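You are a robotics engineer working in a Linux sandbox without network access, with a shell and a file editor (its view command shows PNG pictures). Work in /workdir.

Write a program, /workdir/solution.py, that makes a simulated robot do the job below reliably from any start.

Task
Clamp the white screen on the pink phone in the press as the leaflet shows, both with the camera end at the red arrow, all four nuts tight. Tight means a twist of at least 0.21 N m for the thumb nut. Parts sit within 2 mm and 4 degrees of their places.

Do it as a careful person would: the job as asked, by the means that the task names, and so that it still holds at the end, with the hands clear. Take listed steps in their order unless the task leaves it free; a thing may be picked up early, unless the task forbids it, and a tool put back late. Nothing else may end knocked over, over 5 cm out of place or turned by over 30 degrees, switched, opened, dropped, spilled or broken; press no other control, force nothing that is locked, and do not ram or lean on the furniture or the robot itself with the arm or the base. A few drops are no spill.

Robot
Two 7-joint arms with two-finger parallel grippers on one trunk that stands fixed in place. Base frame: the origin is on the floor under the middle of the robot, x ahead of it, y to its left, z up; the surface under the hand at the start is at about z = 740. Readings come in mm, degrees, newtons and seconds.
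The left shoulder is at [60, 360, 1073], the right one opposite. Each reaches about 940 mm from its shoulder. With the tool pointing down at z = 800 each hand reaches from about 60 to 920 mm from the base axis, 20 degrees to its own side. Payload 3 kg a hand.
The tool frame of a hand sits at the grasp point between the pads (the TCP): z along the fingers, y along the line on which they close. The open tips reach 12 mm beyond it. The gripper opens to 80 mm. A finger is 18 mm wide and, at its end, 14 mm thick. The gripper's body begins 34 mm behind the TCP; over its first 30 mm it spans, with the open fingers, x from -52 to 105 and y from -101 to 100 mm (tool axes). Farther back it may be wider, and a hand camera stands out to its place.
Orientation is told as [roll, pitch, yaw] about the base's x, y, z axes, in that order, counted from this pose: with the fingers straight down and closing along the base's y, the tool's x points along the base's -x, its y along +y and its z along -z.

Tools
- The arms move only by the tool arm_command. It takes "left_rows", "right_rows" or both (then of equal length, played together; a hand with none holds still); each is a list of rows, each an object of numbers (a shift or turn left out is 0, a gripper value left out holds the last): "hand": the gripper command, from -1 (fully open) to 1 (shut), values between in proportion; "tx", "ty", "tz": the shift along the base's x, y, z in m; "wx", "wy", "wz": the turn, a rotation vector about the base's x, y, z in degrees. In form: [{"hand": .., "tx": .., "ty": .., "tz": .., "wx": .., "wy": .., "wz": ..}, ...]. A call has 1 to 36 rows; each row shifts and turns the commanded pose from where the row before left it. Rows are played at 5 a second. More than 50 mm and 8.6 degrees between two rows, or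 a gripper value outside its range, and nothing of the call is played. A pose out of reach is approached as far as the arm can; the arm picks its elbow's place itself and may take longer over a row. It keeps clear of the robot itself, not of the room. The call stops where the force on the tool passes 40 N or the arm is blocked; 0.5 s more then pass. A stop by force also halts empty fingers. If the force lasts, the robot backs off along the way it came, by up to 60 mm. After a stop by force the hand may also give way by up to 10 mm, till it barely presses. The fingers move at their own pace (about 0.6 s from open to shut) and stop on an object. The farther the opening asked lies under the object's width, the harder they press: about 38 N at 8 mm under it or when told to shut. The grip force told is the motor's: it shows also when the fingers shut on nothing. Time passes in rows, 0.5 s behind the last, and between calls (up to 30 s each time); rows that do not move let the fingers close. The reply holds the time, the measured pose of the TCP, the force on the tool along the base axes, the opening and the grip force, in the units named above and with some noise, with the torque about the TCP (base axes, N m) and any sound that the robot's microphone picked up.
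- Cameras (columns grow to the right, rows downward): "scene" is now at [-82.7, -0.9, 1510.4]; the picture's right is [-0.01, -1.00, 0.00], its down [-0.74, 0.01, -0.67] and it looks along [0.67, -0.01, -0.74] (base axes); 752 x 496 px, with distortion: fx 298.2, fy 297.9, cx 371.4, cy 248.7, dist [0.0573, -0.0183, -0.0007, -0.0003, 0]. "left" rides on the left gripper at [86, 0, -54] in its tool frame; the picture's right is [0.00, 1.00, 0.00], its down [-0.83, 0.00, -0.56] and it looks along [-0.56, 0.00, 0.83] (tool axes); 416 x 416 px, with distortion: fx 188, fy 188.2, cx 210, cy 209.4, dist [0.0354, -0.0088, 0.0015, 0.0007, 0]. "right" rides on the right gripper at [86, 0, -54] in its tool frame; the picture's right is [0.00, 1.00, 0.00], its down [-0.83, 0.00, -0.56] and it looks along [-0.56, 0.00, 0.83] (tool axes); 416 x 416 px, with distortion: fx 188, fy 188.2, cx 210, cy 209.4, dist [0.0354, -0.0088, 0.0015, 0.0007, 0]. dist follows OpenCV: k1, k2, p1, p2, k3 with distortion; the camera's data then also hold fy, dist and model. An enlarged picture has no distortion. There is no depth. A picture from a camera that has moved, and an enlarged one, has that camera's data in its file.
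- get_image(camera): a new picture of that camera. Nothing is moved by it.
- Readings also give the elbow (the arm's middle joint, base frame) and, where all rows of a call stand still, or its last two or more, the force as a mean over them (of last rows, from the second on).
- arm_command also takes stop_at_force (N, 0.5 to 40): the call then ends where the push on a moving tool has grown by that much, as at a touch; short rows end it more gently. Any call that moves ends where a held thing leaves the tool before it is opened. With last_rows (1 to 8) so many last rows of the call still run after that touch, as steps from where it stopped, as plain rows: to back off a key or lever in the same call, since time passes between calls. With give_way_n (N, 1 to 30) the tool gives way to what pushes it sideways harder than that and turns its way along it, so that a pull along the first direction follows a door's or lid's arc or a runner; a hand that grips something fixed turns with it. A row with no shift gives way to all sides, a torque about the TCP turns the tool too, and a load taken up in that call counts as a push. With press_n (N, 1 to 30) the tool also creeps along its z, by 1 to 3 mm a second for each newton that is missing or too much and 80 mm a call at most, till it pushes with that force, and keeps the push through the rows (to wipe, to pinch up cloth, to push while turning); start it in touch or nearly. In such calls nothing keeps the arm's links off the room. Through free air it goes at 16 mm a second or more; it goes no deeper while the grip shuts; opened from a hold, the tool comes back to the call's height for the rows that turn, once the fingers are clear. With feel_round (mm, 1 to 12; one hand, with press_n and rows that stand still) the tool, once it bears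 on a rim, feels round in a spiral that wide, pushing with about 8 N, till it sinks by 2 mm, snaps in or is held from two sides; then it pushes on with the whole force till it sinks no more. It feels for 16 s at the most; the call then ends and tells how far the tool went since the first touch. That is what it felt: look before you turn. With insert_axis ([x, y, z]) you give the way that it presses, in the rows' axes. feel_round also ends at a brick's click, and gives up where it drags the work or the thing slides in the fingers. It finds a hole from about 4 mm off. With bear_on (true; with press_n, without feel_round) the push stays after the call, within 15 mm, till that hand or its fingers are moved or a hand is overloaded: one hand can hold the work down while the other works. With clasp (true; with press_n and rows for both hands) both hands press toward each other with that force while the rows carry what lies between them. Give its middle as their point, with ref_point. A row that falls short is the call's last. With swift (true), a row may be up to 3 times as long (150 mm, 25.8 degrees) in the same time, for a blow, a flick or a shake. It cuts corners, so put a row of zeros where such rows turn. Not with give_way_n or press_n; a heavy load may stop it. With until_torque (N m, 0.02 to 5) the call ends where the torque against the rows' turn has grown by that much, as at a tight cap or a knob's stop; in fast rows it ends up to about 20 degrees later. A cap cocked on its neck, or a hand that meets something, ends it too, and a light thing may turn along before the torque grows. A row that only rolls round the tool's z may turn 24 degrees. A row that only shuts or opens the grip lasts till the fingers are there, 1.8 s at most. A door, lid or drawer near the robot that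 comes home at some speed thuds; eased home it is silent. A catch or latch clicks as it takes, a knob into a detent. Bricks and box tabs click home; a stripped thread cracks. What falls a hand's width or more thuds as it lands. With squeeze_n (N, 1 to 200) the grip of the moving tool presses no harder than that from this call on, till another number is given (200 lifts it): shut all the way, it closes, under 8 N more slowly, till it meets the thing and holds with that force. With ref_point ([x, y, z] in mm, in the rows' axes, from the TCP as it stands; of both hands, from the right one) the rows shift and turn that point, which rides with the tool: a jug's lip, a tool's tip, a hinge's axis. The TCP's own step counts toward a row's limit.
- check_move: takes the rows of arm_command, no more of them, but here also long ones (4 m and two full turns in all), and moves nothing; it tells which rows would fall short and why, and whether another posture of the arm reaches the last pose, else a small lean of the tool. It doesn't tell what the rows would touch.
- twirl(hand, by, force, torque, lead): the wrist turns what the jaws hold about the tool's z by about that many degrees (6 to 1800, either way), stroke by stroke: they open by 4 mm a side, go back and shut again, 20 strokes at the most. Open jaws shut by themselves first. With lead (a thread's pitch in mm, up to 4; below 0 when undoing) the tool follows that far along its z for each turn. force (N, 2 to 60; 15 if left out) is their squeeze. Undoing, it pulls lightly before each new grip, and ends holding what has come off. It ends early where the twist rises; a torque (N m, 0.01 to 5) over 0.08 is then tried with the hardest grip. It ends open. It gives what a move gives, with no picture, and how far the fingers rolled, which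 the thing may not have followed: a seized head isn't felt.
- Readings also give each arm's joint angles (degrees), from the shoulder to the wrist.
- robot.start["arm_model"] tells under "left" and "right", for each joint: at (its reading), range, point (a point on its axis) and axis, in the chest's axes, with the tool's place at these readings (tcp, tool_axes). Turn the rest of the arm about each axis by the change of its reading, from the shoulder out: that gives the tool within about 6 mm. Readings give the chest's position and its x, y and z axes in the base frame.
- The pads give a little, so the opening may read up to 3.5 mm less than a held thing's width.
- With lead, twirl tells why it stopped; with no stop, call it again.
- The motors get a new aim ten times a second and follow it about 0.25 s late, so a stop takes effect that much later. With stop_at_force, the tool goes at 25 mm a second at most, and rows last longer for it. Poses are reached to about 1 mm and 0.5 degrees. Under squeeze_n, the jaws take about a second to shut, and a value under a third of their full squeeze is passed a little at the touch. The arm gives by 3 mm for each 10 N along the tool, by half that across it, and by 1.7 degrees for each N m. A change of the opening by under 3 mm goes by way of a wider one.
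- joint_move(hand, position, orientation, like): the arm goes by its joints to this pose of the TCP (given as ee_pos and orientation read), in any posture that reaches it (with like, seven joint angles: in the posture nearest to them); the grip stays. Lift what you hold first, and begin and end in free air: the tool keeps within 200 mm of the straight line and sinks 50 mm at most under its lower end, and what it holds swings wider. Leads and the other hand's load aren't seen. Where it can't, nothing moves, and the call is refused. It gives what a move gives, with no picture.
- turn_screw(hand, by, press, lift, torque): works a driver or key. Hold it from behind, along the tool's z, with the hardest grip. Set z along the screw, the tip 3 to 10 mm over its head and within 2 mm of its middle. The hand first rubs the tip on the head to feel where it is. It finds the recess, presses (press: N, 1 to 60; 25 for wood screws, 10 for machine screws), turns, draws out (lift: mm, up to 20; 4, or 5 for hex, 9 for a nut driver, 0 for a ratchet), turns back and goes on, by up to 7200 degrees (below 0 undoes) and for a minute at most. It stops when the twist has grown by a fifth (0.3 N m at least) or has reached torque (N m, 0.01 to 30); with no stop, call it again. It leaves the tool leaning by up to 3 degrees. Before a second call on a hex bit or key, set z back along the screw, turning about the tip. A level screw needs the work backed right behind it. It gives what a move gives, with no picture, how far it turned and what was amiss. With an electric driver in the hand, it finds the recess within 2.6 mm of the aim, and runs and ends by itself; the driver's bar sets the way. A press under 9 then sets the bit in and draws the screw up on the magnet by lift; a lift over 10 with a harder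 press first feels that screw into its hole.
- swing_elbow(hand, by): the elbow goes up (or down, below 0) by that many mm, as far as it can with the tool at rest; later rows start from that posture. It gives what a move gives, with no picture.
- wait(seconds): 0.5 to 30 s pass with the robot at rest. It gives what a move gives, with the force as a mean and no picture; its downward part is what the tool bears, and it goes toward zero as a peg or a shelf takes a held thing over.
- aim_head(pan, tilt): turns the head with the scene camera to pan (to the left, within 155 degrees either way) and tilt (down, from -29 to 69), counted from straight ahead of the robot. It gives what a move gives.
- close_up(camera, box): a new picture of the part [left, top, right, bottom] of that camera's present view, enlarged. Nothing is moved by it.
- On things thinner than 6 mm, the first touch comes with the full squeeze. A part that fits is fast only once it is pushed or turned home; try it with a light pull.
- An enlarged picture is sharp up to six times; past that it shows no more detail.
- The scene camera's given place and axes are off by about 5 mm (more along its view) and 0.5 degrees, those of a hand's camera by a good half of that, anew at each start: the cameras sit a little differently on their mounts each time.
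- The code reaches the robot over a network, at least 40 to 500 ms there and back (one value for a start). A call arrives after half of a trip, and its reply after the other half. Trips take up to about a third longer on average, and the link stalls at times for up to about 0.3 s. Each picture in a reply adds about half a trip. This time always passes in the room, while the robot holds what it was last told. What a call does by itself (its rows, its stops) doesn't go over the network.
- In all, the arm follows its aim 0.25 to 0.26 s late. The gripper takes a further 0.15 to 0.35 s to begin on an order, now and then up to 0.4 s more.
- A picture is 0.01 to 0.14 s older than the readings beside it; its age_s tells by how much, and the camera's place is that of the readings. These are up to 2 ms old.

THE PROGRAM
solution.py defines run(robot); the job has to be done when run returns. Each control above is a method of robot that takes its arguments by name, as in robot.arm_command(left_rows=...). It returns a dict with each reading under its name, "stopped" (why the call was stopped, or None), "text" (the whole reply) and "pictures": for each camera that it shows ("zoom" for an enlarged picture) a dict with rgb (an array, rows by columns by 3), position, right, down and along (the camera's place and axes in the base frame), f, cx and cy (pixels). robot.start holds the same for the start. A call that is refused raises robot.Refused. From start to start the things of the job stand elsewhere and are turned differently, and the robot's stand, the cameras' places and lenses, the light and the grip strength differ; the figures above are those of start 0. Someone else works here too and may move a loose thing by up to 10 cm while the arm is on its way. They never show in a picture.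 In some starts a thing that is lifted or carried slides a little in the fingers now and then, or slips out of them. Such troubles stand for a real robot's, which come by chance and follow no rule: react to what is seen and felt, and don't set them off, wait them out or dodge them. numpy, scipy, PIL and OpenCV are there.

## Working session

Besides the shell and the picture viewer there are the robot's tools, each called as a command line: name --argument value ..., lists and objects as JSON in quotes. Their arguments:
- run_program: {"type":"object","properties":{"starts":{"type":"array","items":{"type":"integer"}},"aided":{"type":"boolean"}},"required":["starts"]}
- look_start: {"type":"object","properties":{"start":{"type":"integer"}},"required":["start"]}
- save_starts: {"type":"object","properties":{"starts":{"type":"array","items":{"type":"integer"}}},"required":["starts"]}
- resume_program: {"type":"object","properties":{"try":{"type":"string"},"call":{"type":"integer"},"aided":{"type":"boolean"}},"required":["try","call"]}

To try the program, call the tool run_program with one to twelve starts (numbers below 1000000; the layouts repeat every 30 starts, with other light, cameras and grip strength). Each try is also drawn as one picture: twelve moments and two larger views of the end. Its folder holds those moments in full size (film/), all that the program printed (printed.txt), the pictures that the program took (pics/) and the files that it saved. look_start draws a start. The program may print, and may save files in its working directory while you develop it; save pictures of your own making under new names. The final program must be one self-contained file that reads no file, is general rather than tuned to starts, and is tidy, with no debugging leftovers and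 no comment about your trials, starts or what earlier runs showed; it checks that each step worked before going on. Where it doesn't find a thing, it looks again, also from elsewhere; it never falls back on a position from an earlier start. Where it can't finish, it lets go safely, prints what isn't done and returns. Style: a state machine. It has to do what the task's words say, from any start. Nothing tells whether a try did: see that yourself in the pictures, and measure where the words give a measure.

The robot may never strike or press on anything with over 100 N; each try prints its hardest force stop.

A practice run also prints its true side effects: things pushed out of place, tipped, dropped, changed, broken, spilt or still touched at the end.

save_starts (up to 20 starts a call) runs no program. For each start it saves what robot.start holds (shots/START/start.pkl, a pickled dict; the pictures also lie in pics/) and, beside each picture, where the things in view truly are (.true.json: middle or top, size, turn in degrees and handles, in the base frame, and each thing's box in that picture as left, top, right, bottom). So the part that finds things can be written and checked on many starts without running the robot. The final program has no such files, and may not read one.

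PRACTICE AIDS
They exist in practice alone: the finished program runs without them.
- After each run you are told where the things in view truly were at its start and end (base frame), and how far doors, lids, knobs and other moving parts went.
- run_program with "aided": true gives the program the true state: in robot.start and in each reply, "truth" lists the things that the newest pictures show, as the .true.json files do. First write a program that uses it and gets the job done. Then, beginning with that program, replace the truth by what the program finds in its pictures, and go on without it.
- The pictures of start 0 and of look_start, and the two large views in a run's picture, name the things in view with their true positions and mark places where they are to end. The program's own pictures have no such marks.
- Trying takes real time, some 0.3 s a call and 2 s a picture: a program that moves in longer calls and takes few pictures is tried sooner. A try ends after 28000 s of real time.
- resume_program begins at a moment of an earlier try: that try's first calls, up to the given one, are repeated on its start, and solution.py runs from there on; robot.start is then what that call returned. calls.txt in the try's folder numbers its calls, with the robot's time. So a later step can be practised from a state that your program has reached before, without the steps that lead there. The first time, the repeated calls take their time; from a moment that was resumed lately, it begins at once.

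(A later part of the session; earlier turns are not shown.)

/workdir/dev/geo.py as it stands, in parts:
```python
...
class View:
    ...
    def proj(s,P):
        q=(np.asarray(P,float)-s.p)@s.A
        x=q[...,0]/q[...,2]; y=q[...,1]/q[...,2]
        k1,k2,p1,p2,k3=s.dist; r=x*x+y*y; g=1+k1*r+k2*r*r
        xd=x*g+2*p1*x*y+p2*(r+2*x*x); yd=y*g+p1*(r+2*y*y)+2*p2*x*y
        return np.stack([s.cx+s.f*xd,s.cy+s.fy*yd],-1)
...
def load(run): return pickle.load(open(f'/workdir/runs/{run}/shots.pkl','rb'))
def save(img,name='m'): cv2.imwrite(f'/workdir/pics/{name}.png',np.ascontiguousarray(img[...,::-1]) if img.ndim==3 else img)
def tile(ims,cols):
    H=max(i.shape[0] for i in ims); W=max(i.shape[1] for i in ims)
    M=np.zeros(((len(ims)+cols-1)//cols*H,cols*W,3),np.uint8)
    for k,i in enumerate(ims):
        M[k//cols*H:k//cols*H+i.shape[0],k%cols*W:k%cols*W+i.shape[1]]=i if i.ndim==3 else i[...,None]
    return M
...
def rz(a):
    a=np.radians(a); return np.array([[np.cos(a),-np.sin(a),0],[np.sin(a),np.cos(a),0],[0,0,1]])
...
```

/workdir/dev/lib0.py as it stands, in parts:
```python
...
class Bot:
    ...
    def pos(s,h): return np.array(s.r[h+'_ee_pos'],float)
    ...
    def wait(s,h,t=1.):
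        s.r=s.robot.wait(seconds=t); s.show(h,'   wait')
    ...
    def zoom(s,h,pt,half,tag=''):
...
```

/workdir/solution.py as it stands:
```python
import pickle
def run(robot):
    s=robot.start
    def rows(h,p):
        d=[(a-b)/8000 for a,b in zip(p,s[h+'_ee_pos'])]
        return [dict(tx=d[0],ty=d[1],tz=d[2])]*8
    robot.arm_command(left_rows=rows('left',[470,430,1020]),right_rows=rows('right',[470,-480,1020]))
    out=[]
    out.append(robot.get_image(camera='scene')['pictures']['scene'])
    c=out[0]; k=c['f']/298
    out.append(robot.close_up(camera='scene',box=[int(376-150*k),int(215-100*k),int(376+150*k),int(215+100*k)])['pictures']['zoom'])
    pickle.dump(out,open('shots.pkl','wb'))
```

run_program --starts '[0,1,2,3,4,5,6,7,8,9]' --aided true

```text
start 0: the program ran to its end; ended at 3 s after 3 calls; force stops 0; side effects: none; picture: runs/007_start0/film.png
truly, at the start (base frame, mm): corner stop middle [532.0, 54.0, 755.0], turned 84.0 degrees; corner stop middle [551.0, -94.0, 755.0], turned -130.0 degrees; corner stop middle [461.0, 97.0, 755.0], turned 145.0 degrees; corner stop middle [512.0, 1.0, 755.0], turned 175.0 degrees; black rubber pad middle [540.0, 185.0, 757.0], turned -90.0 degrees; pink phone body middle [640.0, 185.0, 759.0], turned -90.0 degrees; white phone screen middle [740.0, 185.0, 756.0], turned -90.0 degrees; red rubber pad middle [559.0, -220.0, 757.0], turned -91.0 degrees; pressure plate middle [654.0, -221.0, 760.0], turned -91.0 degrees; clamp bar middle [729.0, -222.0, 760.0], turned -91.0 degrees; clamp bar middle [784.0, -222.0, 760.0], turned -91.0 degrees; thumb nut middle [603.0, 73.0, 747.0], turned 0.0 degrees; thumb nut middle [561.0, -33.0, 747.0], turned 164.0 degrees; thumb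 nut middle [482.0, -101.0, 747.0], turned 77.0 degrees; thumb nut middle [604.0, -89.0, 747.0], turned -59.0 degrees; phone parts board middle [640.0, 185.0, 747.0], turned -90.0 degrees
truly, at the end (base frame, mm): corner stop middle [532.0, 54.0, 755.0], turned 84.0 degrees; corner stop middle [551.0, -94.0, 755.0], turned -130.0 degrees; corner stop middle [461.0, 97.0, 755.0], turned 145.0 degrees; corner stop middle [512.0, 1.0, 755.0], turned 175.0 degrees; black rubber pad middle [540.0, 185.0, 757.0], turned -90.0 degrees; pink phone body middle [640.0, 185.0, 759.0], turned -90.0 degrees; white phone screen middle [740.0, 185.0, 756.0], turned -90.0 degrees; red rubber pad middle [559.0, -220.0, 757.0], turned -91.0 degrees; pressure plate middle [654.0, -221.0, 760.0], turned -91.0 degrees; clamp bar middle [729.0, -222.0, 760.0], turned -91.0 degrees; clamp bar middle [784.0, -222.0, 760.0], turned -91.0 degrees; thumb nut middle [603.0, 73.0, 747.0], turned 0.0 degrees; thumb nut middle [561.0, -33.0, 747.0], turned 164.0 degrees; thumb nut middle [482.0, -101.0, 747.0], turned 77.0 degrees; thumb nut middle [604.0, -89.0, 747.0], turned -59.0 degrees; orange staff t-shirt middle [737.0, -487.0, 765.0]

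start 1: the program ran to its end; ended at 3 s after 3 calls; force stops 0; side effects: none; picture: runs/007_start1/film.png
truly, at the start (base frame, mm): corner stop middle [506.0, -85.0, 755.0], turned 66.0 degrees; corner stop middle [435.0, 44.0, 755.0], turned -43.0 degrees; corner stop middle [401.0, -63.0, 755.0], turned 80.0 degrees; corner stop middle [446.0, -3.0, 755.0], turned 17.0 degrees; black rubber pad middle [459.0, 239.0, 757.0], turned -89.0 degrees; pink phone body middle [559.0, 240.0, 759.0], turned -89.0 degrees; white phone screen middle [659.0, 241.0, 756.0], turned -89.0 degrees; red rubber pad middle [518.0, -203.0, 757.0], turned -90.0 degrees; pressure plate middle [613.0, -203.0, 760.0], turned -90.0 degrees; clamp bar middle [688.0, -203.0, 760.0], turned -90.0 degrees; clamp bar middle [743.0, -203.0, 760.0], turned -90.0 degrees; thumb nut middle [466.0, 93.0, 747.0], turned -75.0 degrees; thumb nut middle [562.0, 97.0, 747.0], turned -68.0 degrees; thumb nut middle [504.0, -6.0, 747.0], turned -79.0 degrees; thumb nut middle [564.0, 7.0, 747.0], turned -87.0 degrees; phone parts board middle [559.0, 240.0, 747.0], turned -89.0 degrees
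truly, at the end (base frame, mm): corner stop middle [506.0, -85.0, 755.0], turned 66.0 degrees; corner stop middle [435.0, 44.0, 755.0], turned -43.0 degrees; corner stop middle [401.0, -63.0, 755.0], turned 80.0 degrees; corner stop middle [446.0, -3.0, 755.0], turned 17.0 degrees; black rubber pad middle [459.0, 239.0, 757.0], turned -89.0 degrees; pink phone body middle [559.0, 240.0, 759.0], turned -89.0 degrees; white phone screen middle [659.0, 241.0, 756.0], turned -89.0 degrees; red rubber pad middle [518.0, -203.0, 757.0], turned -90.0 degrees; pressure plate middle [613.0, -203.0, 760.0], turned -90.0 degrees; clamp bar middle [688.0, -203.0, 760.0], turned -90.0 degrees; clamp bar middle [743.0, -203.0, 760.0], turned -90.0 degrees; thumb nut middle [466.0, 93.0, 747.0], turned -75.0 degrees; thumb nut middle [562.0, 97.0, 747.0], turned -68.0 degrees; thumb nut middle [504.0, -6.0, 747.0], turned -79.0 degrees; thumb nut middle [564.0, 7.0, 747.0], turned -87.0 degrees; orange staff t-shirt middle [687.0, -437.0, 765.0]

start 2: the program ran to its end; ended at 3 s after 3 calls; force stops 0; side effects: none; picture: runs/007_start2/film.png
truly, at the start (base frame, mm): corner stop middle [477.0, -237.0, 755.0], turned -43.0 degrees; corner stop middle [618.0, -69.0, 755.0], turned 9.0 degrees; corner stop middle [512.0, -25.0, 755.0], turned 34.0 degrees; corner stop middle [479.0, 25.0, 755.0], turned 68.0 degrees; black rubber pad middle [537.0, 199.0, 757.0], turned -90.0 degrees; pink phone body middle [637.0, 198.0, 759.0], turned -90.0 degrees; white phone screen middle [737.0, 198.0, 756.0], turned -90.0 degrees; red rubber pad middle [574.0, -237.0, 757.0], turned -88.0 degrees; pressure plate middle [669.0, -235.0, 760.0], turned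 -88.0 degrees; clamp bar middle [744.0, -232.0, 760.0], turned -88.0 degrees; clamp bar middle [799.0, -231.0, 760.0], turned -88.0 degrees; thumb nut middle [532.0, 22.0, 747.0], turned -92.0 degrees; thumb nut middle [602.0, 26.0, 747.0], turned -70.0 degrees; thumb nut middle [504.0, -93.0, 747.0], turned 40.0 degrees; thumb nut middle [572.0, -97.0, 747.0], turned -71.0 degrees; press parts board middle [674.0, -234.0, 747.0], turned -88.0 degrees
truly, at the end (base frame, mm): corner stop middle [477.0, -237.0, 755.0], turned -43.0 degrees; corner stop middle [618.0, -69.0, 755.0], turned 9.0 degrees; corner stop middle [512.0, -25.0, 755.0], turned 34.0 degrees; corner stop middle [479.0, 25.0, 755.0], turned 68.0 degrees; black rubber pad middle [537.0, 199.0, 757.0], turned -90.0 degrees; pink phone body middle [637.0, 198.0, 759.0], turned -90.0 degrees; white phone screen middle [737.0, 198.0, 756.0], turned -90.0 degrees; red rubber pad middle [574.0, -237.0, 757.0], turned -88.0 degrees; pressure plate middle [669.0, -235.0, 760.0], turned -88.0 degrees; clamp bar middle [744.0, -232.0, 760.0], turned -88.0 degrees; clamp bar middle [799.0, -231.0, 760.0], turned -88.0 degrees; thumb nut middle [532.0, 22.0, 747.0], turned -92.0 degrees; thumb nut middle [602.0, 26.0, 747.0], turned -70.0 degrees; thumb nut middle [504.0, -93.0, 747.0], turned 40.0 degrees; thumb nut middle [572.0, -97.0, 747.0], turned -71.0 degrees; orange staff t-shirt middle [737.0, -487.0, 765.0]

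start 3: the program ran to its end; ended at 3 s after 3 calls; force stops 0; side effects: none; picture: runs/007_start3/film.png
truly, at the start (base frame, mm): corner stop middle [417.0, -52.0, 755.0], turned 21.0 degrees; corner stop middle [771.0, 26.0, 755.0], turned 164.0 degrees; corner stop middle [422.0, -197.0, 755.0], turned -12.0 degrees; corner stop middle [441.0, 111.0, 755.0], turned 175.0 degrees; black rubber pad middle [495.0, 228.0, 757.0], turned -89.0 degrees; pink phone body middle [595.0, 229.0, 759.0], turned -89.0 degrees; white phone screen middle [695.0, 230.0, 756.0], turned -89.0 degrees; red rubber pad middle [524.0, -190.0, 757.0], turned -89.0 degrees; pressure plate middle [619.0, -189.0, 760.0], turned -89.0 degrees; clamp bar middle [694.0, -188.0, 760.0], turned -89.0 degrees; clamp bar middle [749.0, -188.0, 760.0], turned -89.0 degrees; thumb nut middle [517.0, 114.0, 747.0], turned -153.0 degrees; thumb nut middle [536.0, 58.0, 747.0], turned -80.0 degrees; thumb nut middle [503.0, 11.0, 747.0], turned -82.0 degrees; thumb nut middle [531.0, -74.0, 747.0], turned -100.0 degrees; press parts board middle [624.0, -189.0, 747.0], turned -89.0 degrees
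truly, at the end (base frame, mm): corner stop middle [417.0, -52.0, 755.0], turned 21.0 degrees; corner stop middle [771.0, 26.0, 755.0], turned 164.0 degrees; corner stop middle [422.0, -197.0, 755.0], turned -12.0 degrees; corner stop middle [441.0, 111.0, 755.0], turned 175.0 degrees; black rubber pad middle [495.0, 228.0, 757.0], turned -89.0 degrees; pink phone body middle [595.0, 229.0, 759.0], turned -89.0 degrees; white phone screen middle [695.0, 230.0, 756.0], turned -89.0 degrees; red rubber pad middle [524.0, -190.0, 757.0], turned -89.0 degrees; pressure plate middle [619.0, -189.0, 760.0], turned -89.0 degrees; clamp bar middle [694.0, -188.0, 760.0], turned -89.0 degrees; clamp bar middle [749.0, -188.0, 760.0], turned -89.0 degrees; thumb nut middle [517.0, 114.0, 747.0], turned -153.0 degrees; thumb nut middle [536.0, 58.0, 747.0], turned -80.0 degrees; thumb nut middle [503.0, 11.0, 747.0], turned -82.0 degrees; thumb nut middle [531.0, -74.0, 747.0], turned -100.0 degrees; orange staff t-shirt middle [687.0, -437.0, 765.0]

start 4: the program ran to its end; ended at 3 s after 3 calls; force stops 0; side effects: none; picture: runs/007_start4/film.png
truly, at the start (base frame, mm): corner stop middle [725.0, 116.0, 755.0], turned -37.0 degrees; corner stop middle [466.0, 125.0, 755.0], turned 154.0 degrees; corner stop middle [418.0, 115.0, 755.0], turned 89.0 degrees; corner stop middle [376.0, -33.0, 755.0], turned 71.0 degrees; black rubber pad middle [440.0, 235.0, 757.0], turned -90.0 degrees; pink phone body middle [540.0, 235.0, 759.0], turned -90.0 degrees; white phone screen middle [640.0, 235.0, 756.0], turned -90.0 degrees; red rubber pad middle [477.0, -165.0, 757.0], turned -93.0 degrees; pressure plate middle [572.0, -169.0,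 760.0], turned -93.0 degrees; clamp bar middle [647.0, -173.0, 760.0], turned -93.0 degrees; clamp bar middle [702.0, -175.0, 760.0], turned -93.0 degrees; thumb nut middle [514.0, 119.0, 747.0], turned 11.0 degrees; thumb nut middle [441.0, 63.0, 747.0], turned -89.0 degrees; thumb nut middle [496.0, 18.0, 747.0], turned -110.0 degrees; thumb nut middle [423.0, -49.0, 747.0], turned 165.0 degrees; press parts board middle [577.0, -169.0, 747.0], turned -93.0 degrees
truly, at the end (base frame, mm): corner stop middle [725.0, 116.0, 755.0], turned -37.0 degrees; corner stop middle [466.0, 125.0, 755.0], turned 154.0 degrees; corner stop middle [418.0, 115.0, 755.0], turned 89.0 degrees; corner stop middle [376.0, -33.0, 755.0], turned 71.0 degrees; black rubber pad middle [440.0, 235.0, 757.0], turned -90.0 degrees; pink phone body middle [540.0, 235.0, 759.0], turned -90.0 degrees; white phone screen middle [640.0, 235.0, 756.0], turned -90.0 degrees; red rubber pad middle [477.0, -165.0, 757.0], turned -93.0 degrees; pressure plate middle [572.0, -169.0, 760.0], turned -93.0 degrees; clamp bar middle [647.0, -173.0, 760.0], turned -93.0 degrees; clamp bar middle [702.0, -175.0, 760.0], turned -93.0 degrees; thumb nut middle [514.0, 119.0, 747.0], turned 11.0 degrees; thumb nut middle [441.0, 63.0, 747.0], turned -89.0 degrees; thumb nut middle [496.0, 18.0, 747.0], turned -110.0 degrees; thumb nut middle [423.0, -49.0, 747.0], turned 165.0 degrees; orange staff t-shirt middle [637.0, -437.0, 765.0]

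start 5: the program ran to its end; ended at 2 s after 3 calls; force stops 0; side effects: none; picture: runs/007_start5/film.png
truly, at the start (base frame, mm): corner stop middle [409.0, -171.0, 755.0], turned 65.0 degrees; corner stop middle [432.0, -90.0, 755.0], turned 14.0 degrees; corner stop middle [510.0, -144.0, 755.0], turned 16.0 degrees; corner stop middle [727.0, -291.0, 755.0], turned 61.0 degrees; black rubber pad middle [416.0, 95.0, 757.0], turned -91.0 degrees; pink phone body middle [516.0, 93.0, 759.0], turned -91.0 degrees; white phone screen middle [616.0, 91.0, 756.0], turned -91.0 degrees; red rubber pad middle [423.0, -327.0, 757.0], turned -85.0 degrees; pressure plate middle [518.0, -319.0, 760.0], turned -85.0 degrees; clamp bar middle [593.0, -313.0, 760.0], turned -85.0 degrees; clamp bar middle [648.0, -309.0, 760.0], turned -85.0 degrees; thumb nut middle [410.0, -38.0, 747.0], turned 179.0 degrees; thumb nut middle [467.0, -35.0, 747.0], turned -53.0 degrees; thumb nut middle [505.0, -96.0, 747.0], turned -30.0 degrees; thumb nut middle [467.0, -198.0, 747.0], turned 7.0 degrees; press parts board middle [523.0, -319.0, 747.0], turned -85.0 degrees
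truly, at the end (base frame, mm): corner stop middle [409.0, -171.0, 755.0], turned 65.0 degrees; corner stop middle [432.0, -90.0, 755.0], turned 14.0 degrees; corner stop middle [510.0, -144.0, 755.0], turned 16.0 degrees; corner stop middle [727.0, -291.0, 755.0], turned 61.0 degrees; black rubber pad middle [416.0, 95.0, 757.0], turned -91.0 degrees; pink phone body middle [516.0, 93.0, 759.0], turned -91.0 degrees; white phone screen middle [616.0, 91.0, 756.0], turned -91.0 degrees; red rubber pad middle [423.0, -327.0, 757.0], turned -85.0 degrees; pressure plate middle [518.0, -319.0, 760.0], turned -85.0 degrees; clamp bar middle [593.0, -313.0, 760.0], turned -85.0 degrees; clamp bar middle [648.0, -309.0, 760.0], turned -85.0 degrees; thumb nut middle [410.0, -38.0, 747.0], turned 179.0 degrees; thumb nut middle [467.0, -35.0, 747.0], turned -53.0 degrees; thumb nut middle [505.0, -96.0, 747.0], turned -30.0 degrees; thumb nut middle [467.0, -198.0, 747.0], turned 7.0 degrees; press parts board middle [523.0, -319.0, 747.0], turned -85.0 degrees

start 6: the program ran to its end; ended at 3 s after 3 calls; force stops 0; side effects: none; picture: runs/007_start6/film.png
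truly, at the start (base frame, mm): corner stop middle [770.0, 105.0, 755.0], turned -101.0 degrees; corner stop middle [476.0, 26.0, 755.0], turned 153.0 degrees; corner stop middle [431.0, -17.0, 755.0], turned -117.0 degrees; corner stop middle [410.0, -211.0, 755.0], turned -150.0 degrees; black rubber pad middle [490.0, 135.0, 757.0], turned -90.0 degrees; pink phone body middle [590.0, 135.0, 759.0], turned -90.0 degrees; white phone screen middle [690.0, 135.0, 756.0], turned -90.0 degrees; red rubber pad middle [494.0, -282.0, 757.0], turned -92.0 degrees; pressure plate middle [589.0, -285.0, 760.0], turned -92.0 degrees; clamp bar middle [664.0, -288.0, 760.0], turned -92.0 degrees; clamp bar middle [719.0, -290.0, 760.0], turned -92.0 degrees; thumb nut middle [522.0, 25.0, 747.0], turned -103.0 degrees; thumb nut middle [550.0, -43.0, 747.0], turned 55.0 degrees; thumb nut middle [563.0, -126.0, 747.0], turned -106.0 degrees; thumb nut middle [511.0, -137.0, 747.0], turned 118.0 degrees; press parts board middle [594.0, -286.0, 747.0], turned -92.0 degrees
truly, at the end (base frame, mm): corner stop middle [770.0, 105.0, 755.0], turned -101.0 degrees; corner stop middle [476.0, 26.0, 755.0], turned 153.0 degrees; corner stop middle [431.0, -17.0, 755.0], turned -117.0 degrees; corner stop middle [410.0, -211.0, 755.0], turned -150.0 degrees; black rubber pad middle [490.0, 135.0, 757.0], turned -90.0 degrees; pink phone body middle [590.0, 135.0, 759.0], turned -90.0 degrees; white phone screen middle [690.0, 135.0, 756.0], turned -90.0 degrees; red rubber pad middle [494.0, -282.0, 757.0], turned -92.0 degrees; pressure plate middle [589.0, -285.0, 760.0], turned -92.0 degrees; clamp bar middle [664.0, -288.0, 760.0], turned -92.0 degrees; clamp bar middle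 [719.0, -290.0, 760.0], turned -92.0 degrees; thumb nut middle [522.0, 25.0, 747.0], turned -103.0 degrees; thumb nut middle [550.0, -43.0, 747.0], turned 55.0 degrees; thumb nut middle [563.0, -126.0, 747.0], turned -106.0 degrees; thumb nut middle [511.0, -137.0, 747.0], turned 118.0 degrees; orange staff t-shirt middle [687.0, -537.0, 765.0]

start 7: the program ran to its end; ended at 3 s after 3 calls; force stops 0; side effects: none; picture: runs/007_start7/film.png
truly, at the start (base frame, mm): corner stop middle [436.0, -148.0, 755.0], turned -76.0 degrees; corner stop middle [543.0, 16.0, 755.0], turned -34.0 degrees; corner stop middle [410.0, -50.0, 755.0], turned 139.0 degrees; corner stop middle [477.0, -122.0, 755.0], turned -82.0 degrees; black rubber pad middle [476.0, 141.0, 757.0], turned -88.0 degrees; pink phone body middle [576.0, 144.0, 759.0], turned -88.0 degrees; white phone screen middle [676.0, 147.0, 756.0], turned -88.0 degrees; red rubber pad middle [463.0, -292.0, 757.0], turned -85.0 degrees; pressure plate middle [558.0, -283.0, 760.0], turned -85.0 degrees; clamp bar middle [632.0, -277.0, 760.0], turned -85.0 degrees; clamp bar middle [687.0, -272.0, 760.0], turned -85.0 degrees; thumb nut middle [443.0, 3.0, 747.0], turned 107.0 degrees; thumb nut middle [536.0, -78.0, 747.0], turned -113.0 degrees; thumb nut middle [464.0, -66.0, 747.0], turned -5.0 degrees; thumb nut middle [560.0, -156.0, 747.0], turned -68.0 degrees; press parts board middle [563.0, -283.0, 747.0], turned -85.0 degrees
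truly, at the end (base frame, mm): corner stop middle [436.0, -148.0, 755.0], turned -76.0 degrees; corner stop middle [543.0, 16.0, 755.0], turned -34.0 degrees; corner stop middle [410.0, -50.0, 755.0], turned 139.0 degrees; corner stop middle [477.0, -122.0, 755.0], turned -82.0 degrees; black rubber pad middle [476.0, 141.0, 757.0], turned -88.0 degrees; pink phone body middle [576.0, 144.0, 759.0], turned -88.0 degrees; white phone screen middle [676.0, 147.0, 756.0], turned -88.0 degrees; red rubber pad middle [463.0, -292.0, 757.0], turned -85.0 degrees; pressure plate middle [558.0, -283.0, 760.0], turned -85.0 degrees; clamp bar middle [632.0, -277.0, 760.0], turned -85.0 degrees; clamp bar middle [687.0, -272.0, 760.0], turned -85.0 degrees; thumb nut middle [443.0, 3.0, 747.0], turned 107.0 degrees; thumb nut middle [536.0, -78.0, 747.0], turned -113.0 degrees; thumb nut middle [464.0, -66.0, 747.0], turned -5.0 degrees; thumb nut middle [560.0, -156.0, 747.0], turned -68.0 degrees; orange staff t-shirt middle [687.0, -537.0, 765.0]

start 8: the program ran to its end; ended at 3 s after 3 calls; force stops 0; side effects: none; picture: runs/007_start8/film.png
truly, at the start (base frame, mm): corner stop middle [594.0, -170.0, 755.0], turned 50.0 degrees; corner stop middle [471.0, -87.0, 755.0], turned 22.0 degrees; corner stop middle [506.0, 17.0, 755.0], turned -87.0 degrees; corner stop middle [528.0, -161.0, 755.0], turned 25.0 degrees; black rubber pad middle [512.0, 145.0, 757.0], turned -93.0 degrees; pink phone body middle [611.0, 139.0, 759.0], turned -93.0 degrees; white phone screen middle [711.0, 133.0, 756.0], turned -93.0 degrees; red rubber pad middle [574.0, -283.0, 757.0], turned -88.0 degrees; pressure plate middle [669.0, -280.0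, 760.0], turned -88.0 degrees; clamp bar middle [744.0, -278.0, 760.0], turned -88.0 degrees; clamp bar middle [799.0, -276.0, 760.0], turned -88.0 degrees; thumb nut middle [505.0, -42.0, 747.0], turned -168.0 degrees; thumb nut middle [564.0, -3.0, 747.0], turned 113.0 degrees; thumb nut middle [562.0, -65.0, 747.0], turned -154.0 degrees; thumb nut middle [613.0, -75.0, 747.0], turned -88.0 degrees; phone parts board middle [611.0, 139.0, 747.0], turned -93.0 degrees
truly, at the end (base frame, mm): corner stop middle [594.0, -170.0, 755.0], turned 50.0 degrees; corner stop middle [471.0, -87.0, 755.0], turned 22.0 degrees; corner stop middle [506.0, 17.0, 755.0], turned -87.0 degrees; corner stop middle [528.0, -161.0, 755.0], turned 25.0 degrees; black rubber pad middle [512.0, 145.0, 757.0], turned -93.0 degrees; pink phone body middle [611.0, 139.0, 759.0], turned -93.0 degrees; white phone screen middle [711.0, 133.0, 756.0], turned -93.0 degrees; red rubber pad middle [574.0, -283.0, 757.0], turned -88.0 degrees; pressure plate middle [669.0, -280.0, 760.0], turned -88.0 degrees; clamp bar middle [744.0, -278.0, 760.0], turned -88.0 degrees; clamp bar middle [799.0, -276.0, 760.0], turned -88.0 degrees; thumb nut middle [505.0, -42.0, 747.0], turned -168.0 degrees; thumb nut middle [564.0, -3.0, 747.0], turned 113.0 degrees; thumb nut middle [562.0, -65.0, 747.0], turned -154.0 degrees; thumb nut middle [613.0, -75.0, 747.0], turned -88.0 degrees; orange staff t-shirt middle [737.0, -537.0, 765.0]

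start 9: the program ran to its end; ended at 3 s after 3 calls; force stops 0; side effects: none; picture: runs/007_start9/film.png
truly, at the start (base frame, mm): corner stop middle [413.0, 40.0, 755.0], turned -85.0 degrees; corner stop middle [434.0, -6.0, 755.0], turned -178.0 degrees; corner stop middle [379.0, -109.0, 755.0], turned 15.0 degrees; corner stop middle [385.0, -152.0, 755.0], turned 6.0 degrees; black rubber pad middle [407.0, 181.0, 757.0], turned -90.0 degrees; pink phone body middle [507.0, 180.0, 759.0], turned -90.0 degrees; white phone screen middle [607.0, 180.0, 756.0], turned -90.0 degrees; red rubber pad middle [443.0, -255.0, 757.0], turned -90.0 degrees; pressure plate middle [538.0, -256.0, 760.0], turned -90.0 degrees; clamp bar middle [613.0, -256.0, 760.0], turned -90.0 degrees; clamp bar middle [668.0, -256.0, 760.0], turned -90.0 degrees; thumb nut middle [487.0, -1.0, 747.0], turned -105.0 degrees; thumb nut middle [467.0, 70.0, 747.0], turned 47.0 degrees; thumb nut middle [435.0, -144.0, 747.0], turned 32.0 degrees; thumb nut middle [445.0, -85.0, 747.0], turned -52.0 degrees; press parts board middle [543.0, -256.0, 747.0], turned -90.0 degrees
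truly, at the end (base frame, mm): corner stop middle [413.0, 40.0, 755.0], turned -85.0 degrees; corner stop middle [434.0, -6.0, 755.0], turned -178.0 degrees; corner stop middle [379.0, -109.0, 755.0], turned 15.0 degrees; corner stop middle [385.0, -152.0, 755.0], turned 6.0 degrees; black rubber pad middle [407.0, 181.0, 757.0], turned -90.0 degrees; pink phone body middle [507.0, 180.0, 759.0], turned -90.0 degrees; white phone screen middle [607.0, 180.0, 756.0], turned -90.0 degrees; red rubber pad middle [443.0, -255.0, 757.0], turned -90.0 degrees; pressure plate middle [538.0, -256.0, 760.0], turned -90.0 degrees; clamp bar middle [613.0, -256.0, 760.0], turned -90.0 degrees; clamp bar middle [668.0, -256.0, 760.0], turned -90.0 degrees; thumb nut middle [487.0, -1.0, 747.0], turned -105.0 degrees; thumb nut middle [467.0, 70.0, 747.0], turned 47.0 degrees; thumb nut middle [435.0, -144.0, 747.0], turned 32.0 degrees; thumb nut middle [445.0, -85.0, 747.0], turned -52.0 degrees; orange staff t-shirt middle [637.0, -487.0, 765.0]
```

```bash
cd /workdir/dev
python3 - <<'E'
from geo import *
ims=[load(f'007_start{s}')[1]['rgb'] for s in (1,3,4,5,6,7)]
save(tile(ims,2))
E
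```

```text
(no output)
```

View /workdir/pics/m.png

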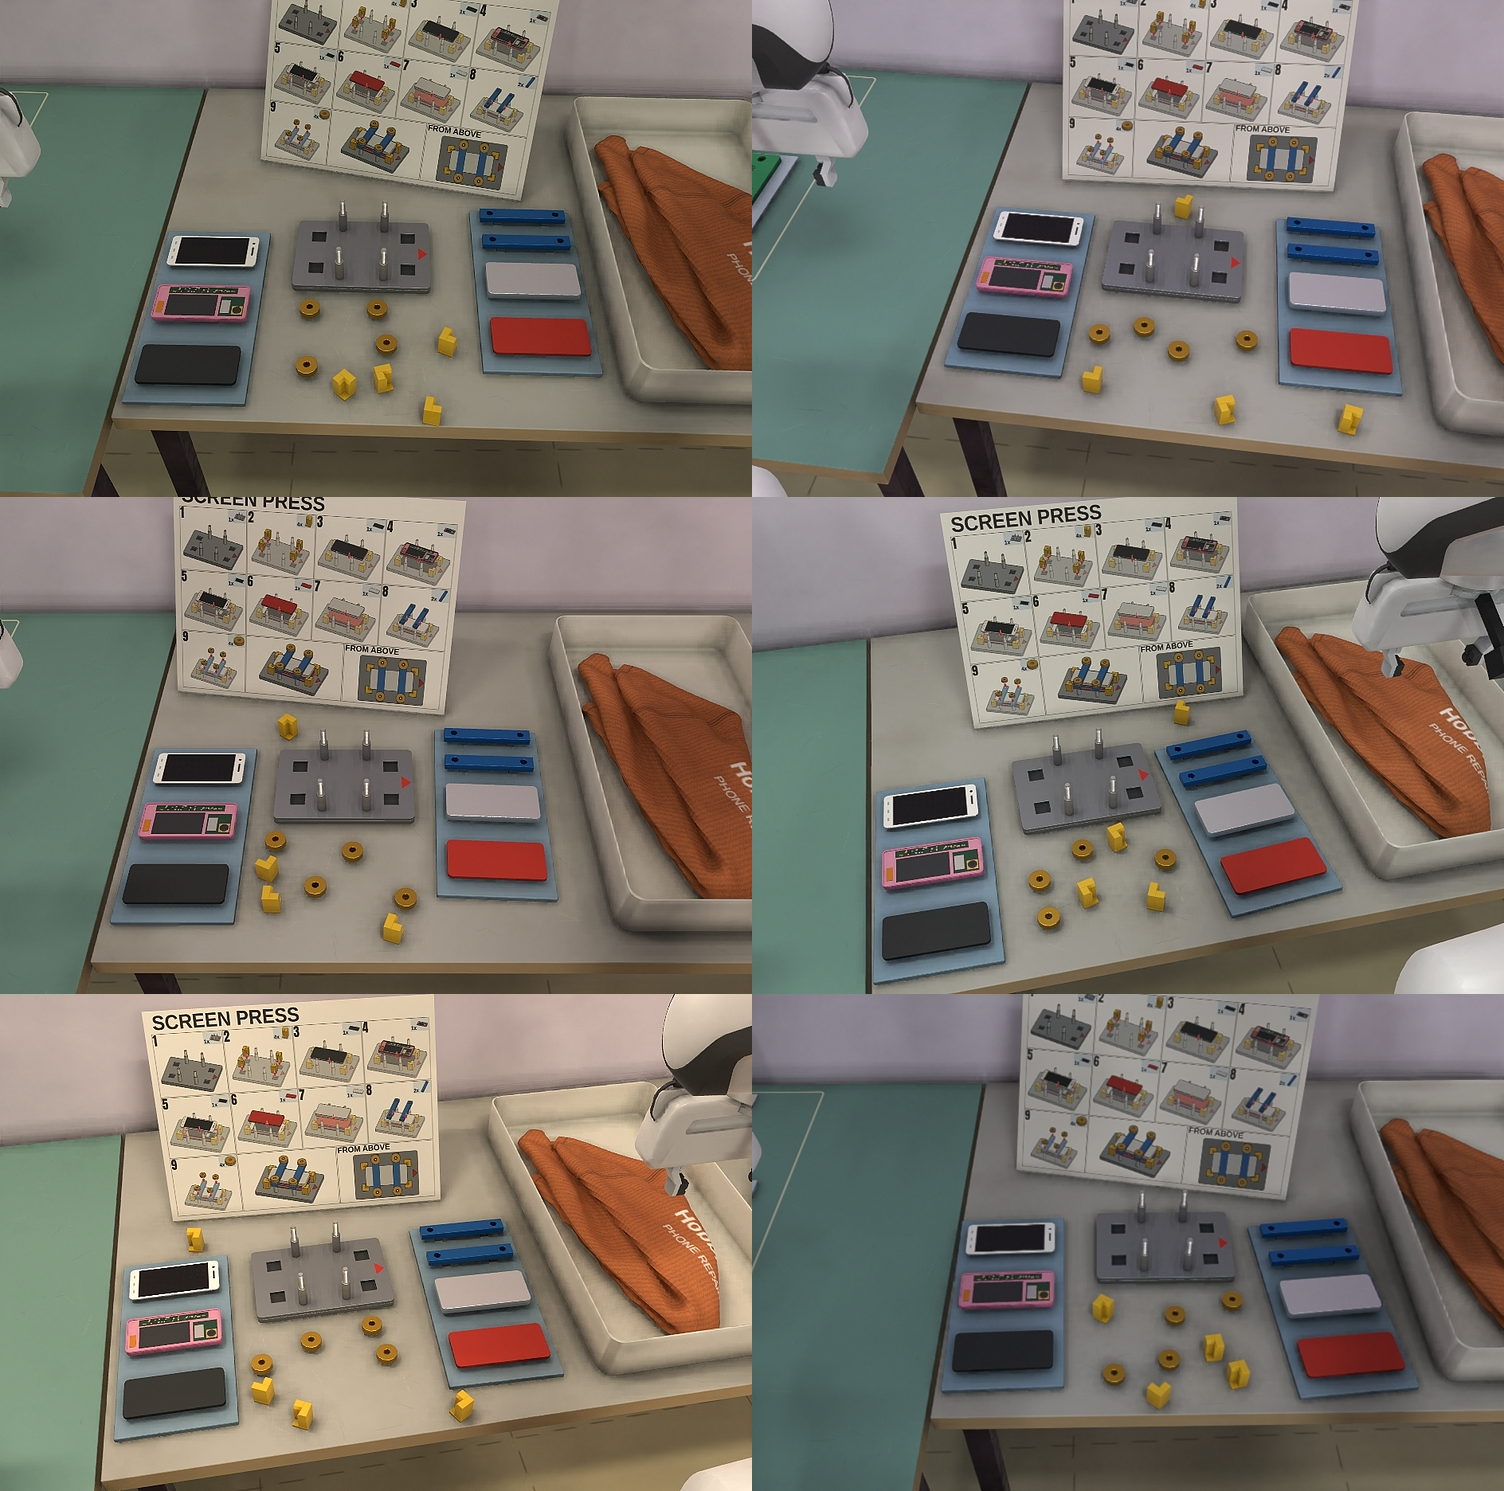

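```bash
cd /workdir/dev; python3 - <<'E'
from geo import *
D={5:[(188,17),(484,-1),(222,230),(491,197)],6:[(142,18),(433,0),(172,227),(440,205)],4:[None,(466,4),(179,193),(444,217)],1:[None,None,(262,160),(521,199)],3:[None,None,(311,179),(581,190)],7:[None,None,(264,176),(534,206)]}
def fit(v,pts,fix=None):
    def res(x):
        W,H,lean=x[3:6]; R=rz(x[2]); o=[]
        for q,(sy,t) in zip(pts,[(1,1),(-1,1),(1,0),(-1,0)]):
            if q is None: continue
            P=R@[t*H*np.sin(np.radians(lean)),sy*W/2,t*H*np.cos(np.radians(lean))]+[x[0],x[1],x[6]]
            o+=list(v.proj(P)-q)
        return o+[(x[6]-740)*3]+([] if fix is None else list(x[4:6]-fix))
    r=least_squares(res,[800,0,0,400,290,20,740]); return r.x.round(1),np.abs(r.fun).max().round(2)
for s,p in D.items(): print(s,fit(View(load(f'007_start{s}')[1]),p,None if s in(4,5,6) else (290,20)))
E
```

```text
5 (array([ 773.4, -192.6,   -2.9,  423.3,  294.9,   31.7,  740. ]), np.float64(3.09))
6 (array([830.4, -82.7,  -2.7, 424. , 302.2,  31.5, 740. ]), np.float64(0.39))
4 (array([806.7,  96.6,  -7.2, 419.2, 613.6,  87.2, 740. ]), np.float64(0.0))
1 (array([859.1,  -5.6, -11.8, 424.7, 290. ,  20. , 740. ]), np.float64(0.0))
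3 (array([852.8,  10.2,   4. , 425.6, 290. ,  20. , 740. ]), np.float64(0.0))
7 (array([810.1, -67.9, -10.9, 425.1, 290. ,  20. , 740. ]), np.float64(0.0))
```

```bash
cd /workdir
sed -n 34,42p runs/006_start0/calls.txt; cat >> dev/lib0.py <<'E'
class Trk(Bot):
    "tracks the commanded pose"
    def sync(s,h): s.c=s.pos(h)
    def to(s,h,p,step=45.,rest=1,tag='',**kw):
        d=np.array(p,float)-s.c; n=max(1,math.ceil(np.linalg.norm(d)/step))
        s.c=np.array(p,float)
        s.r=s.robot.arm_command(**{h+'_rows':[dict(tx=d[0]/n/1000,ty=d[1]/n/1000,tz=d[2]/n/1000)]*n+[{'tx':0}]*rest},**kw)
        s.brief(h,tag+f' cmd {s.c.round(1)}')
    def brief(s,h,tag):
        r=s.r; print(tag,r['t'],r[h+'_ee_pos'],r[h+'_orientation'],'F',r[h+'_force'],'T',r[h+'_ft_torque'],r[h+'_width'],r['stopped'],[l for l in r['text'].split('\n') if not l.startswith(('left','right','chest','head','t:'))])
E
cat dev/lib0.py > solution.py; cat >> solution.py <<'E'
def run(robot):
    b=Trk(robot); h='left'; b.sync(h)
    T=np.array([715.05-31,-20.2+64-.5,0])
    for off in [(0,0),(1.5,0),(0,2),(-2,-2)]:
        print('== off',off)
        b.to(h,T+[0,0,810]); 
        b.to(h,T+[*off,788],step=8)
        b.r=robot.arm_command(left_rows=[{'tx':0}]*10,press_n=8,feel_round=4); b.brief(h,'feel')
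        b.wait(h,.5); b.zoom(h,T+[0,0,765],35,'in')
        b.sync(h); b.to(h,b.c+[0,0,12],step=4,tag='up')
    b.save()
E
```

```text
34 31.8 s close_up
35 33.4 s arm_command
36 35.2 s arm_command
37 36.5 s arm_command
38 37.7 s arm_command
39 37.8 s close_up
40 38.6 s arm_command
41 39.4 s arm_command
42 40.1 s arm_command
```

resume_program --try "006_start0" --call 36 --aided true

```text
start 0: the program ran to its end; ended at 88 s after 24 calls; force stops 0; side effects: sp stop0 is still touched; picture: runs/008_start0/film.png
truly, at the start (base frame, mm): corner stop middle [532.0, 54.0, 755.0], turned 84.0 degrees; corner stop middle [551.0, -94.0, 755.0], turned -130.0 degrees; corner stop middle [461.0, 97.0, 755.0], turned 145.0 degrees; corner stop middle [512.0, 1.0, 755.0], turned 175.0 degrees; black rubber pad middle [540.0, 185.0, 757.0], turned -90.0 degrees; pink phone body middle [640.0, 185.0, 759.0], turned -90.0 degrees; white phone screen middle [740.0, 185.0, 756.0], turned -90.0 degrees; red rubber pad middle [559.0, -220.0, 757.0], turned -91.0 degrees; pressure plate middle [654.0, -221.0, 760.0], turned -91.0 degrees; clamp bar middle [729.0, -222.0, 760.0], turned -91.0 degrees; clamp bar middle [784.0, -222.0, 760.0], turned -91.0 degrees; thumb nut middle [603.0, 73.0, 747.0], turned 0.0 degrees; thumb nut middle [561.0, -33.0, 747.0], turned 164.0 degrees; thumb nut middle [482.0, -101.0, 747.0], turned 77.0 degrees; thumb nut middle [604.0, -89.0, 747.0], turned -59.0 degrees; phone parts board middle [640.0, 185.0, 747.0], turned -90.0 degrees
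truly, at the end (base frame, mm): corner stop middle [683.0, 44.0, 777.0], turned 90.0 degrees; corner stop middle [551.0, -94.0, 755.0], turned -130.0 degrees; corner stop middle [461.0, 97.0, 755.0], turned 145.0 degrees; corner stop middle [512.0, 1.0, 755.0], turned 175.0 degrees; black rubber pad middle [540.0, 185.0, 757.0], turned -90.0 degrees; pink phone body middle [640.0, 185.0, 759.0], turned -90.0 degrees; white phone screen middle [740.0, 185.0, 756.0], turned -90.0 degrees; red rubber pad middle [559.0, -220.0, 757.0], turned -91.0 degrees; pressure plate middle [654.0, -221.0, 760.0], turned -91.0 degrees; clamp bar middle [729.0, -222.0, 760.0], turned -91.0 degrees; clamp bar middle [784.0, -222.0, 760.0], turned -91.0 degrees; thumb nut middle [603.0, 73.0, 747.0], turned 0.0 degrees; thumb nut middle [561.0, -33.0, 747.0], turned 164.0 degrees; thumb nut middle [482.0, -101.0, 747.0], turned 77.0 degrees; thumb nut middle [604.0, -89.0, 747.0], turned -59.0 degrees; press base middle [715.0, -20.0, 775.0], turned -90.0 degrees
 held from two sides; the commanded pose is now the measured one ['the left tool went since the first touch: [-2.4, 1.0, -4.8]', 'stopped in row 10 (left hand): it sank and bears again, or is held from two sides; the commanded pose is now the measured one']
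   wait -> t 62.4 [684.6, 43.7, 781.0] [-0.5, -0.9, -90.3] F [-1.5, -0.1, -0.2] T [0.02, 0.03, 0.0] w 19.3 38.0 J [13.7, 50.6, 15.5, 88.3, -15.9, 43.3, -54.9] stop None
up cmd [684.6  43.7 793. ] 63.9 [685.4, 43.5, 792.3] [-0.4, -0.9, -90.3] F [0.5, 0.5, -0.1] T [0.0, 0.0, 0.0] 19.3 None []
== off (0, 2)
 cmd [684.   43.3 810. ] 64.9 [684.0, 43.3, 810.2] [-0.5, -0.9, -90.3] F [0.0, -0.8, 0.7] T [-0.02, 0.01, 0.02] 19.3 None []
 cmd [684.   45.3 788. ] 66.2 [685.3, 45.9, 787.6] [-0.4, -0.9, -90.3] F [0.8, 1.1, -0.9] T [-0.02, -0.01, 0.0] 19.3 None []
feel 72.1 [683.7, 43.2, 781.0] [-0.2, -1.0, -90.8] F [-0.3, 0.8, 0.4] T [0.02, -0.02, 0.0] 19.3 stopped in row 10 (left hand): it sank and bears again, or is held from two sides; the commanded pose is now the measured one ['the left tool went since the first touch: [-1.5, -2.6, -4.9]', 'stopped in row 10 (left hand): it sank and bears again, or is held from two sides; the commanded pose is now the measured one']
   wait -> t 73.2 [683.7, 43.1, 781.0] [-0.2, -1.0, -90.8] F [-0.3, 0.1, 0.3] T [-0.02, -0.01, 0.03] w 19.3 37.4 J [13.6, 50.5, 15.5, 88.6, -16.2, 42.9, -55.2] stop None
up cmd [683.7  43.1 793. ] 74.7 [683.6, 42.8, 792.5] [-0.2, -1.0, -90.8] F [-0.5, 0.1, -0.4] T [0.01, 0.01, -0.01] 19.3 None []
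== off (-2, -2)
 cmd [684.   43.3 810. ] 75.6 [684.2, 43.5, 809.6] [-0.2, -1.0, -90.8] F [0.7, -0.3, 0.5] T [0.02, 0.04, 0.04] 19.3 None []
 cmd [682.   41.3 788. ] 77.0 [682.3, 41.4, 788.2] [-0.2, -1.0, -90.8] F [0.4, 0.4, 0.3] T [0.0, -0.01, 0.04] 19.3 None []
feel 85.4 [683.3, 43.8, 780.9] [0.6, -1.2, -90.6] F [1.0, 0.0, 0.2] T [-0.01, -0.01, -0.02] 19.3 stopped in row 10 (left hand): it sank and bears again, or is held from two sides; the commanded pose is now the measured one ['the left tool went since the first touch: [0.3, 2.6, -4.8]', 'stopped in row 10 (left hand): it sank and bears again, or is held from two sides; the commanded pose is now the measured one']
   wait -> t 86.5 [683.3, 43.8, 780.9] [0.6, -1.2, -90.6] F [0.9, -0.2, 0.6] T [0.0, 0.01, -0.04] w 19.3 38.0 J [13.6, 50.0, 15.4, 89.7, -16.5, 41.4, -54.6] stop None
up cmd [683.3  43.8 792.9] 88.0 [682.6, 43.3, 793.2] [0.6, -1.2, -90.6] F [0.5, 0.0, -0.6] T [0.01, -0.03, -0.02] 19.3 None []
```

```bash
cd /workdir; head -8 runs/008_start0/printed.txt | cut -c1-330; cat runs/008_start0/calls.txt | head -3; ls runs/008_start0
```

```text
== off (0, 0)
 cmd [684.   43.3 810. ] 36.1 [684.4, 45.7, 810.6] [0.1, 0.1, -90.2] F [0.5, -0.7, -0.2] T [-0.05, -0.02, 0.02] 19.3 None []
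 cmd [684.   43.3 788. ] 37.5 [684.7, 44.1, 788.6] [0.1, 0.1, -90.2] F [-0.4, -0.4, -0.2] T [0.0, -0.01, 0.0] 19.3 None []
feel 46.8 [683.7, 43.5, 781.0] [0.4, -0.8, -90.1] F [1.1, -0.5, 0.0] T [0.01, -0.01, -0.02] 19.3 stopped in row 10 (left hand): it sank and bears again, or is held from two sides; the commanded pose is now the measured one ['the left tool went since the first touch: [-1.3, -0.8, -4.7]', 'stopped in row 10 (left hand): it sank an
   wait -> t 47.9 [683.7, 43.2, 781.0] [0.5, -0.8, -90.1] F [0.1, 0.4, 0.3] T [0.02, -0.02, -0.05] w 19.3 38.3 J [14.1, 50.1, 14.9, 89.2, -16.3, 42.0, -54.1] stop None
up cmd [683.7  43.2 793. ] 49.4 [683.4, 44.4, 792.8] [0.4, -0.8, -90.1] F [0.0, 0.3, 0.3] T [0.03, 0.03, 0.0] 19.3 None []
== off (1.5, 0)
 cmd [684.   43.3 810. ] 50.4 [683.1, 42.6, 809.3] [0.4, -0.8, -90.1] F [-0.8, 0.1, -0.6] T [-0.03, -0.03, 0.0] 19.3 None []
1 1.8 s arm_command
2 5.2 s arm_command
3 5.9 s arm_command
calls.txt
film
film.png
pics
printed.txt
shots.pkl
solution.py
```

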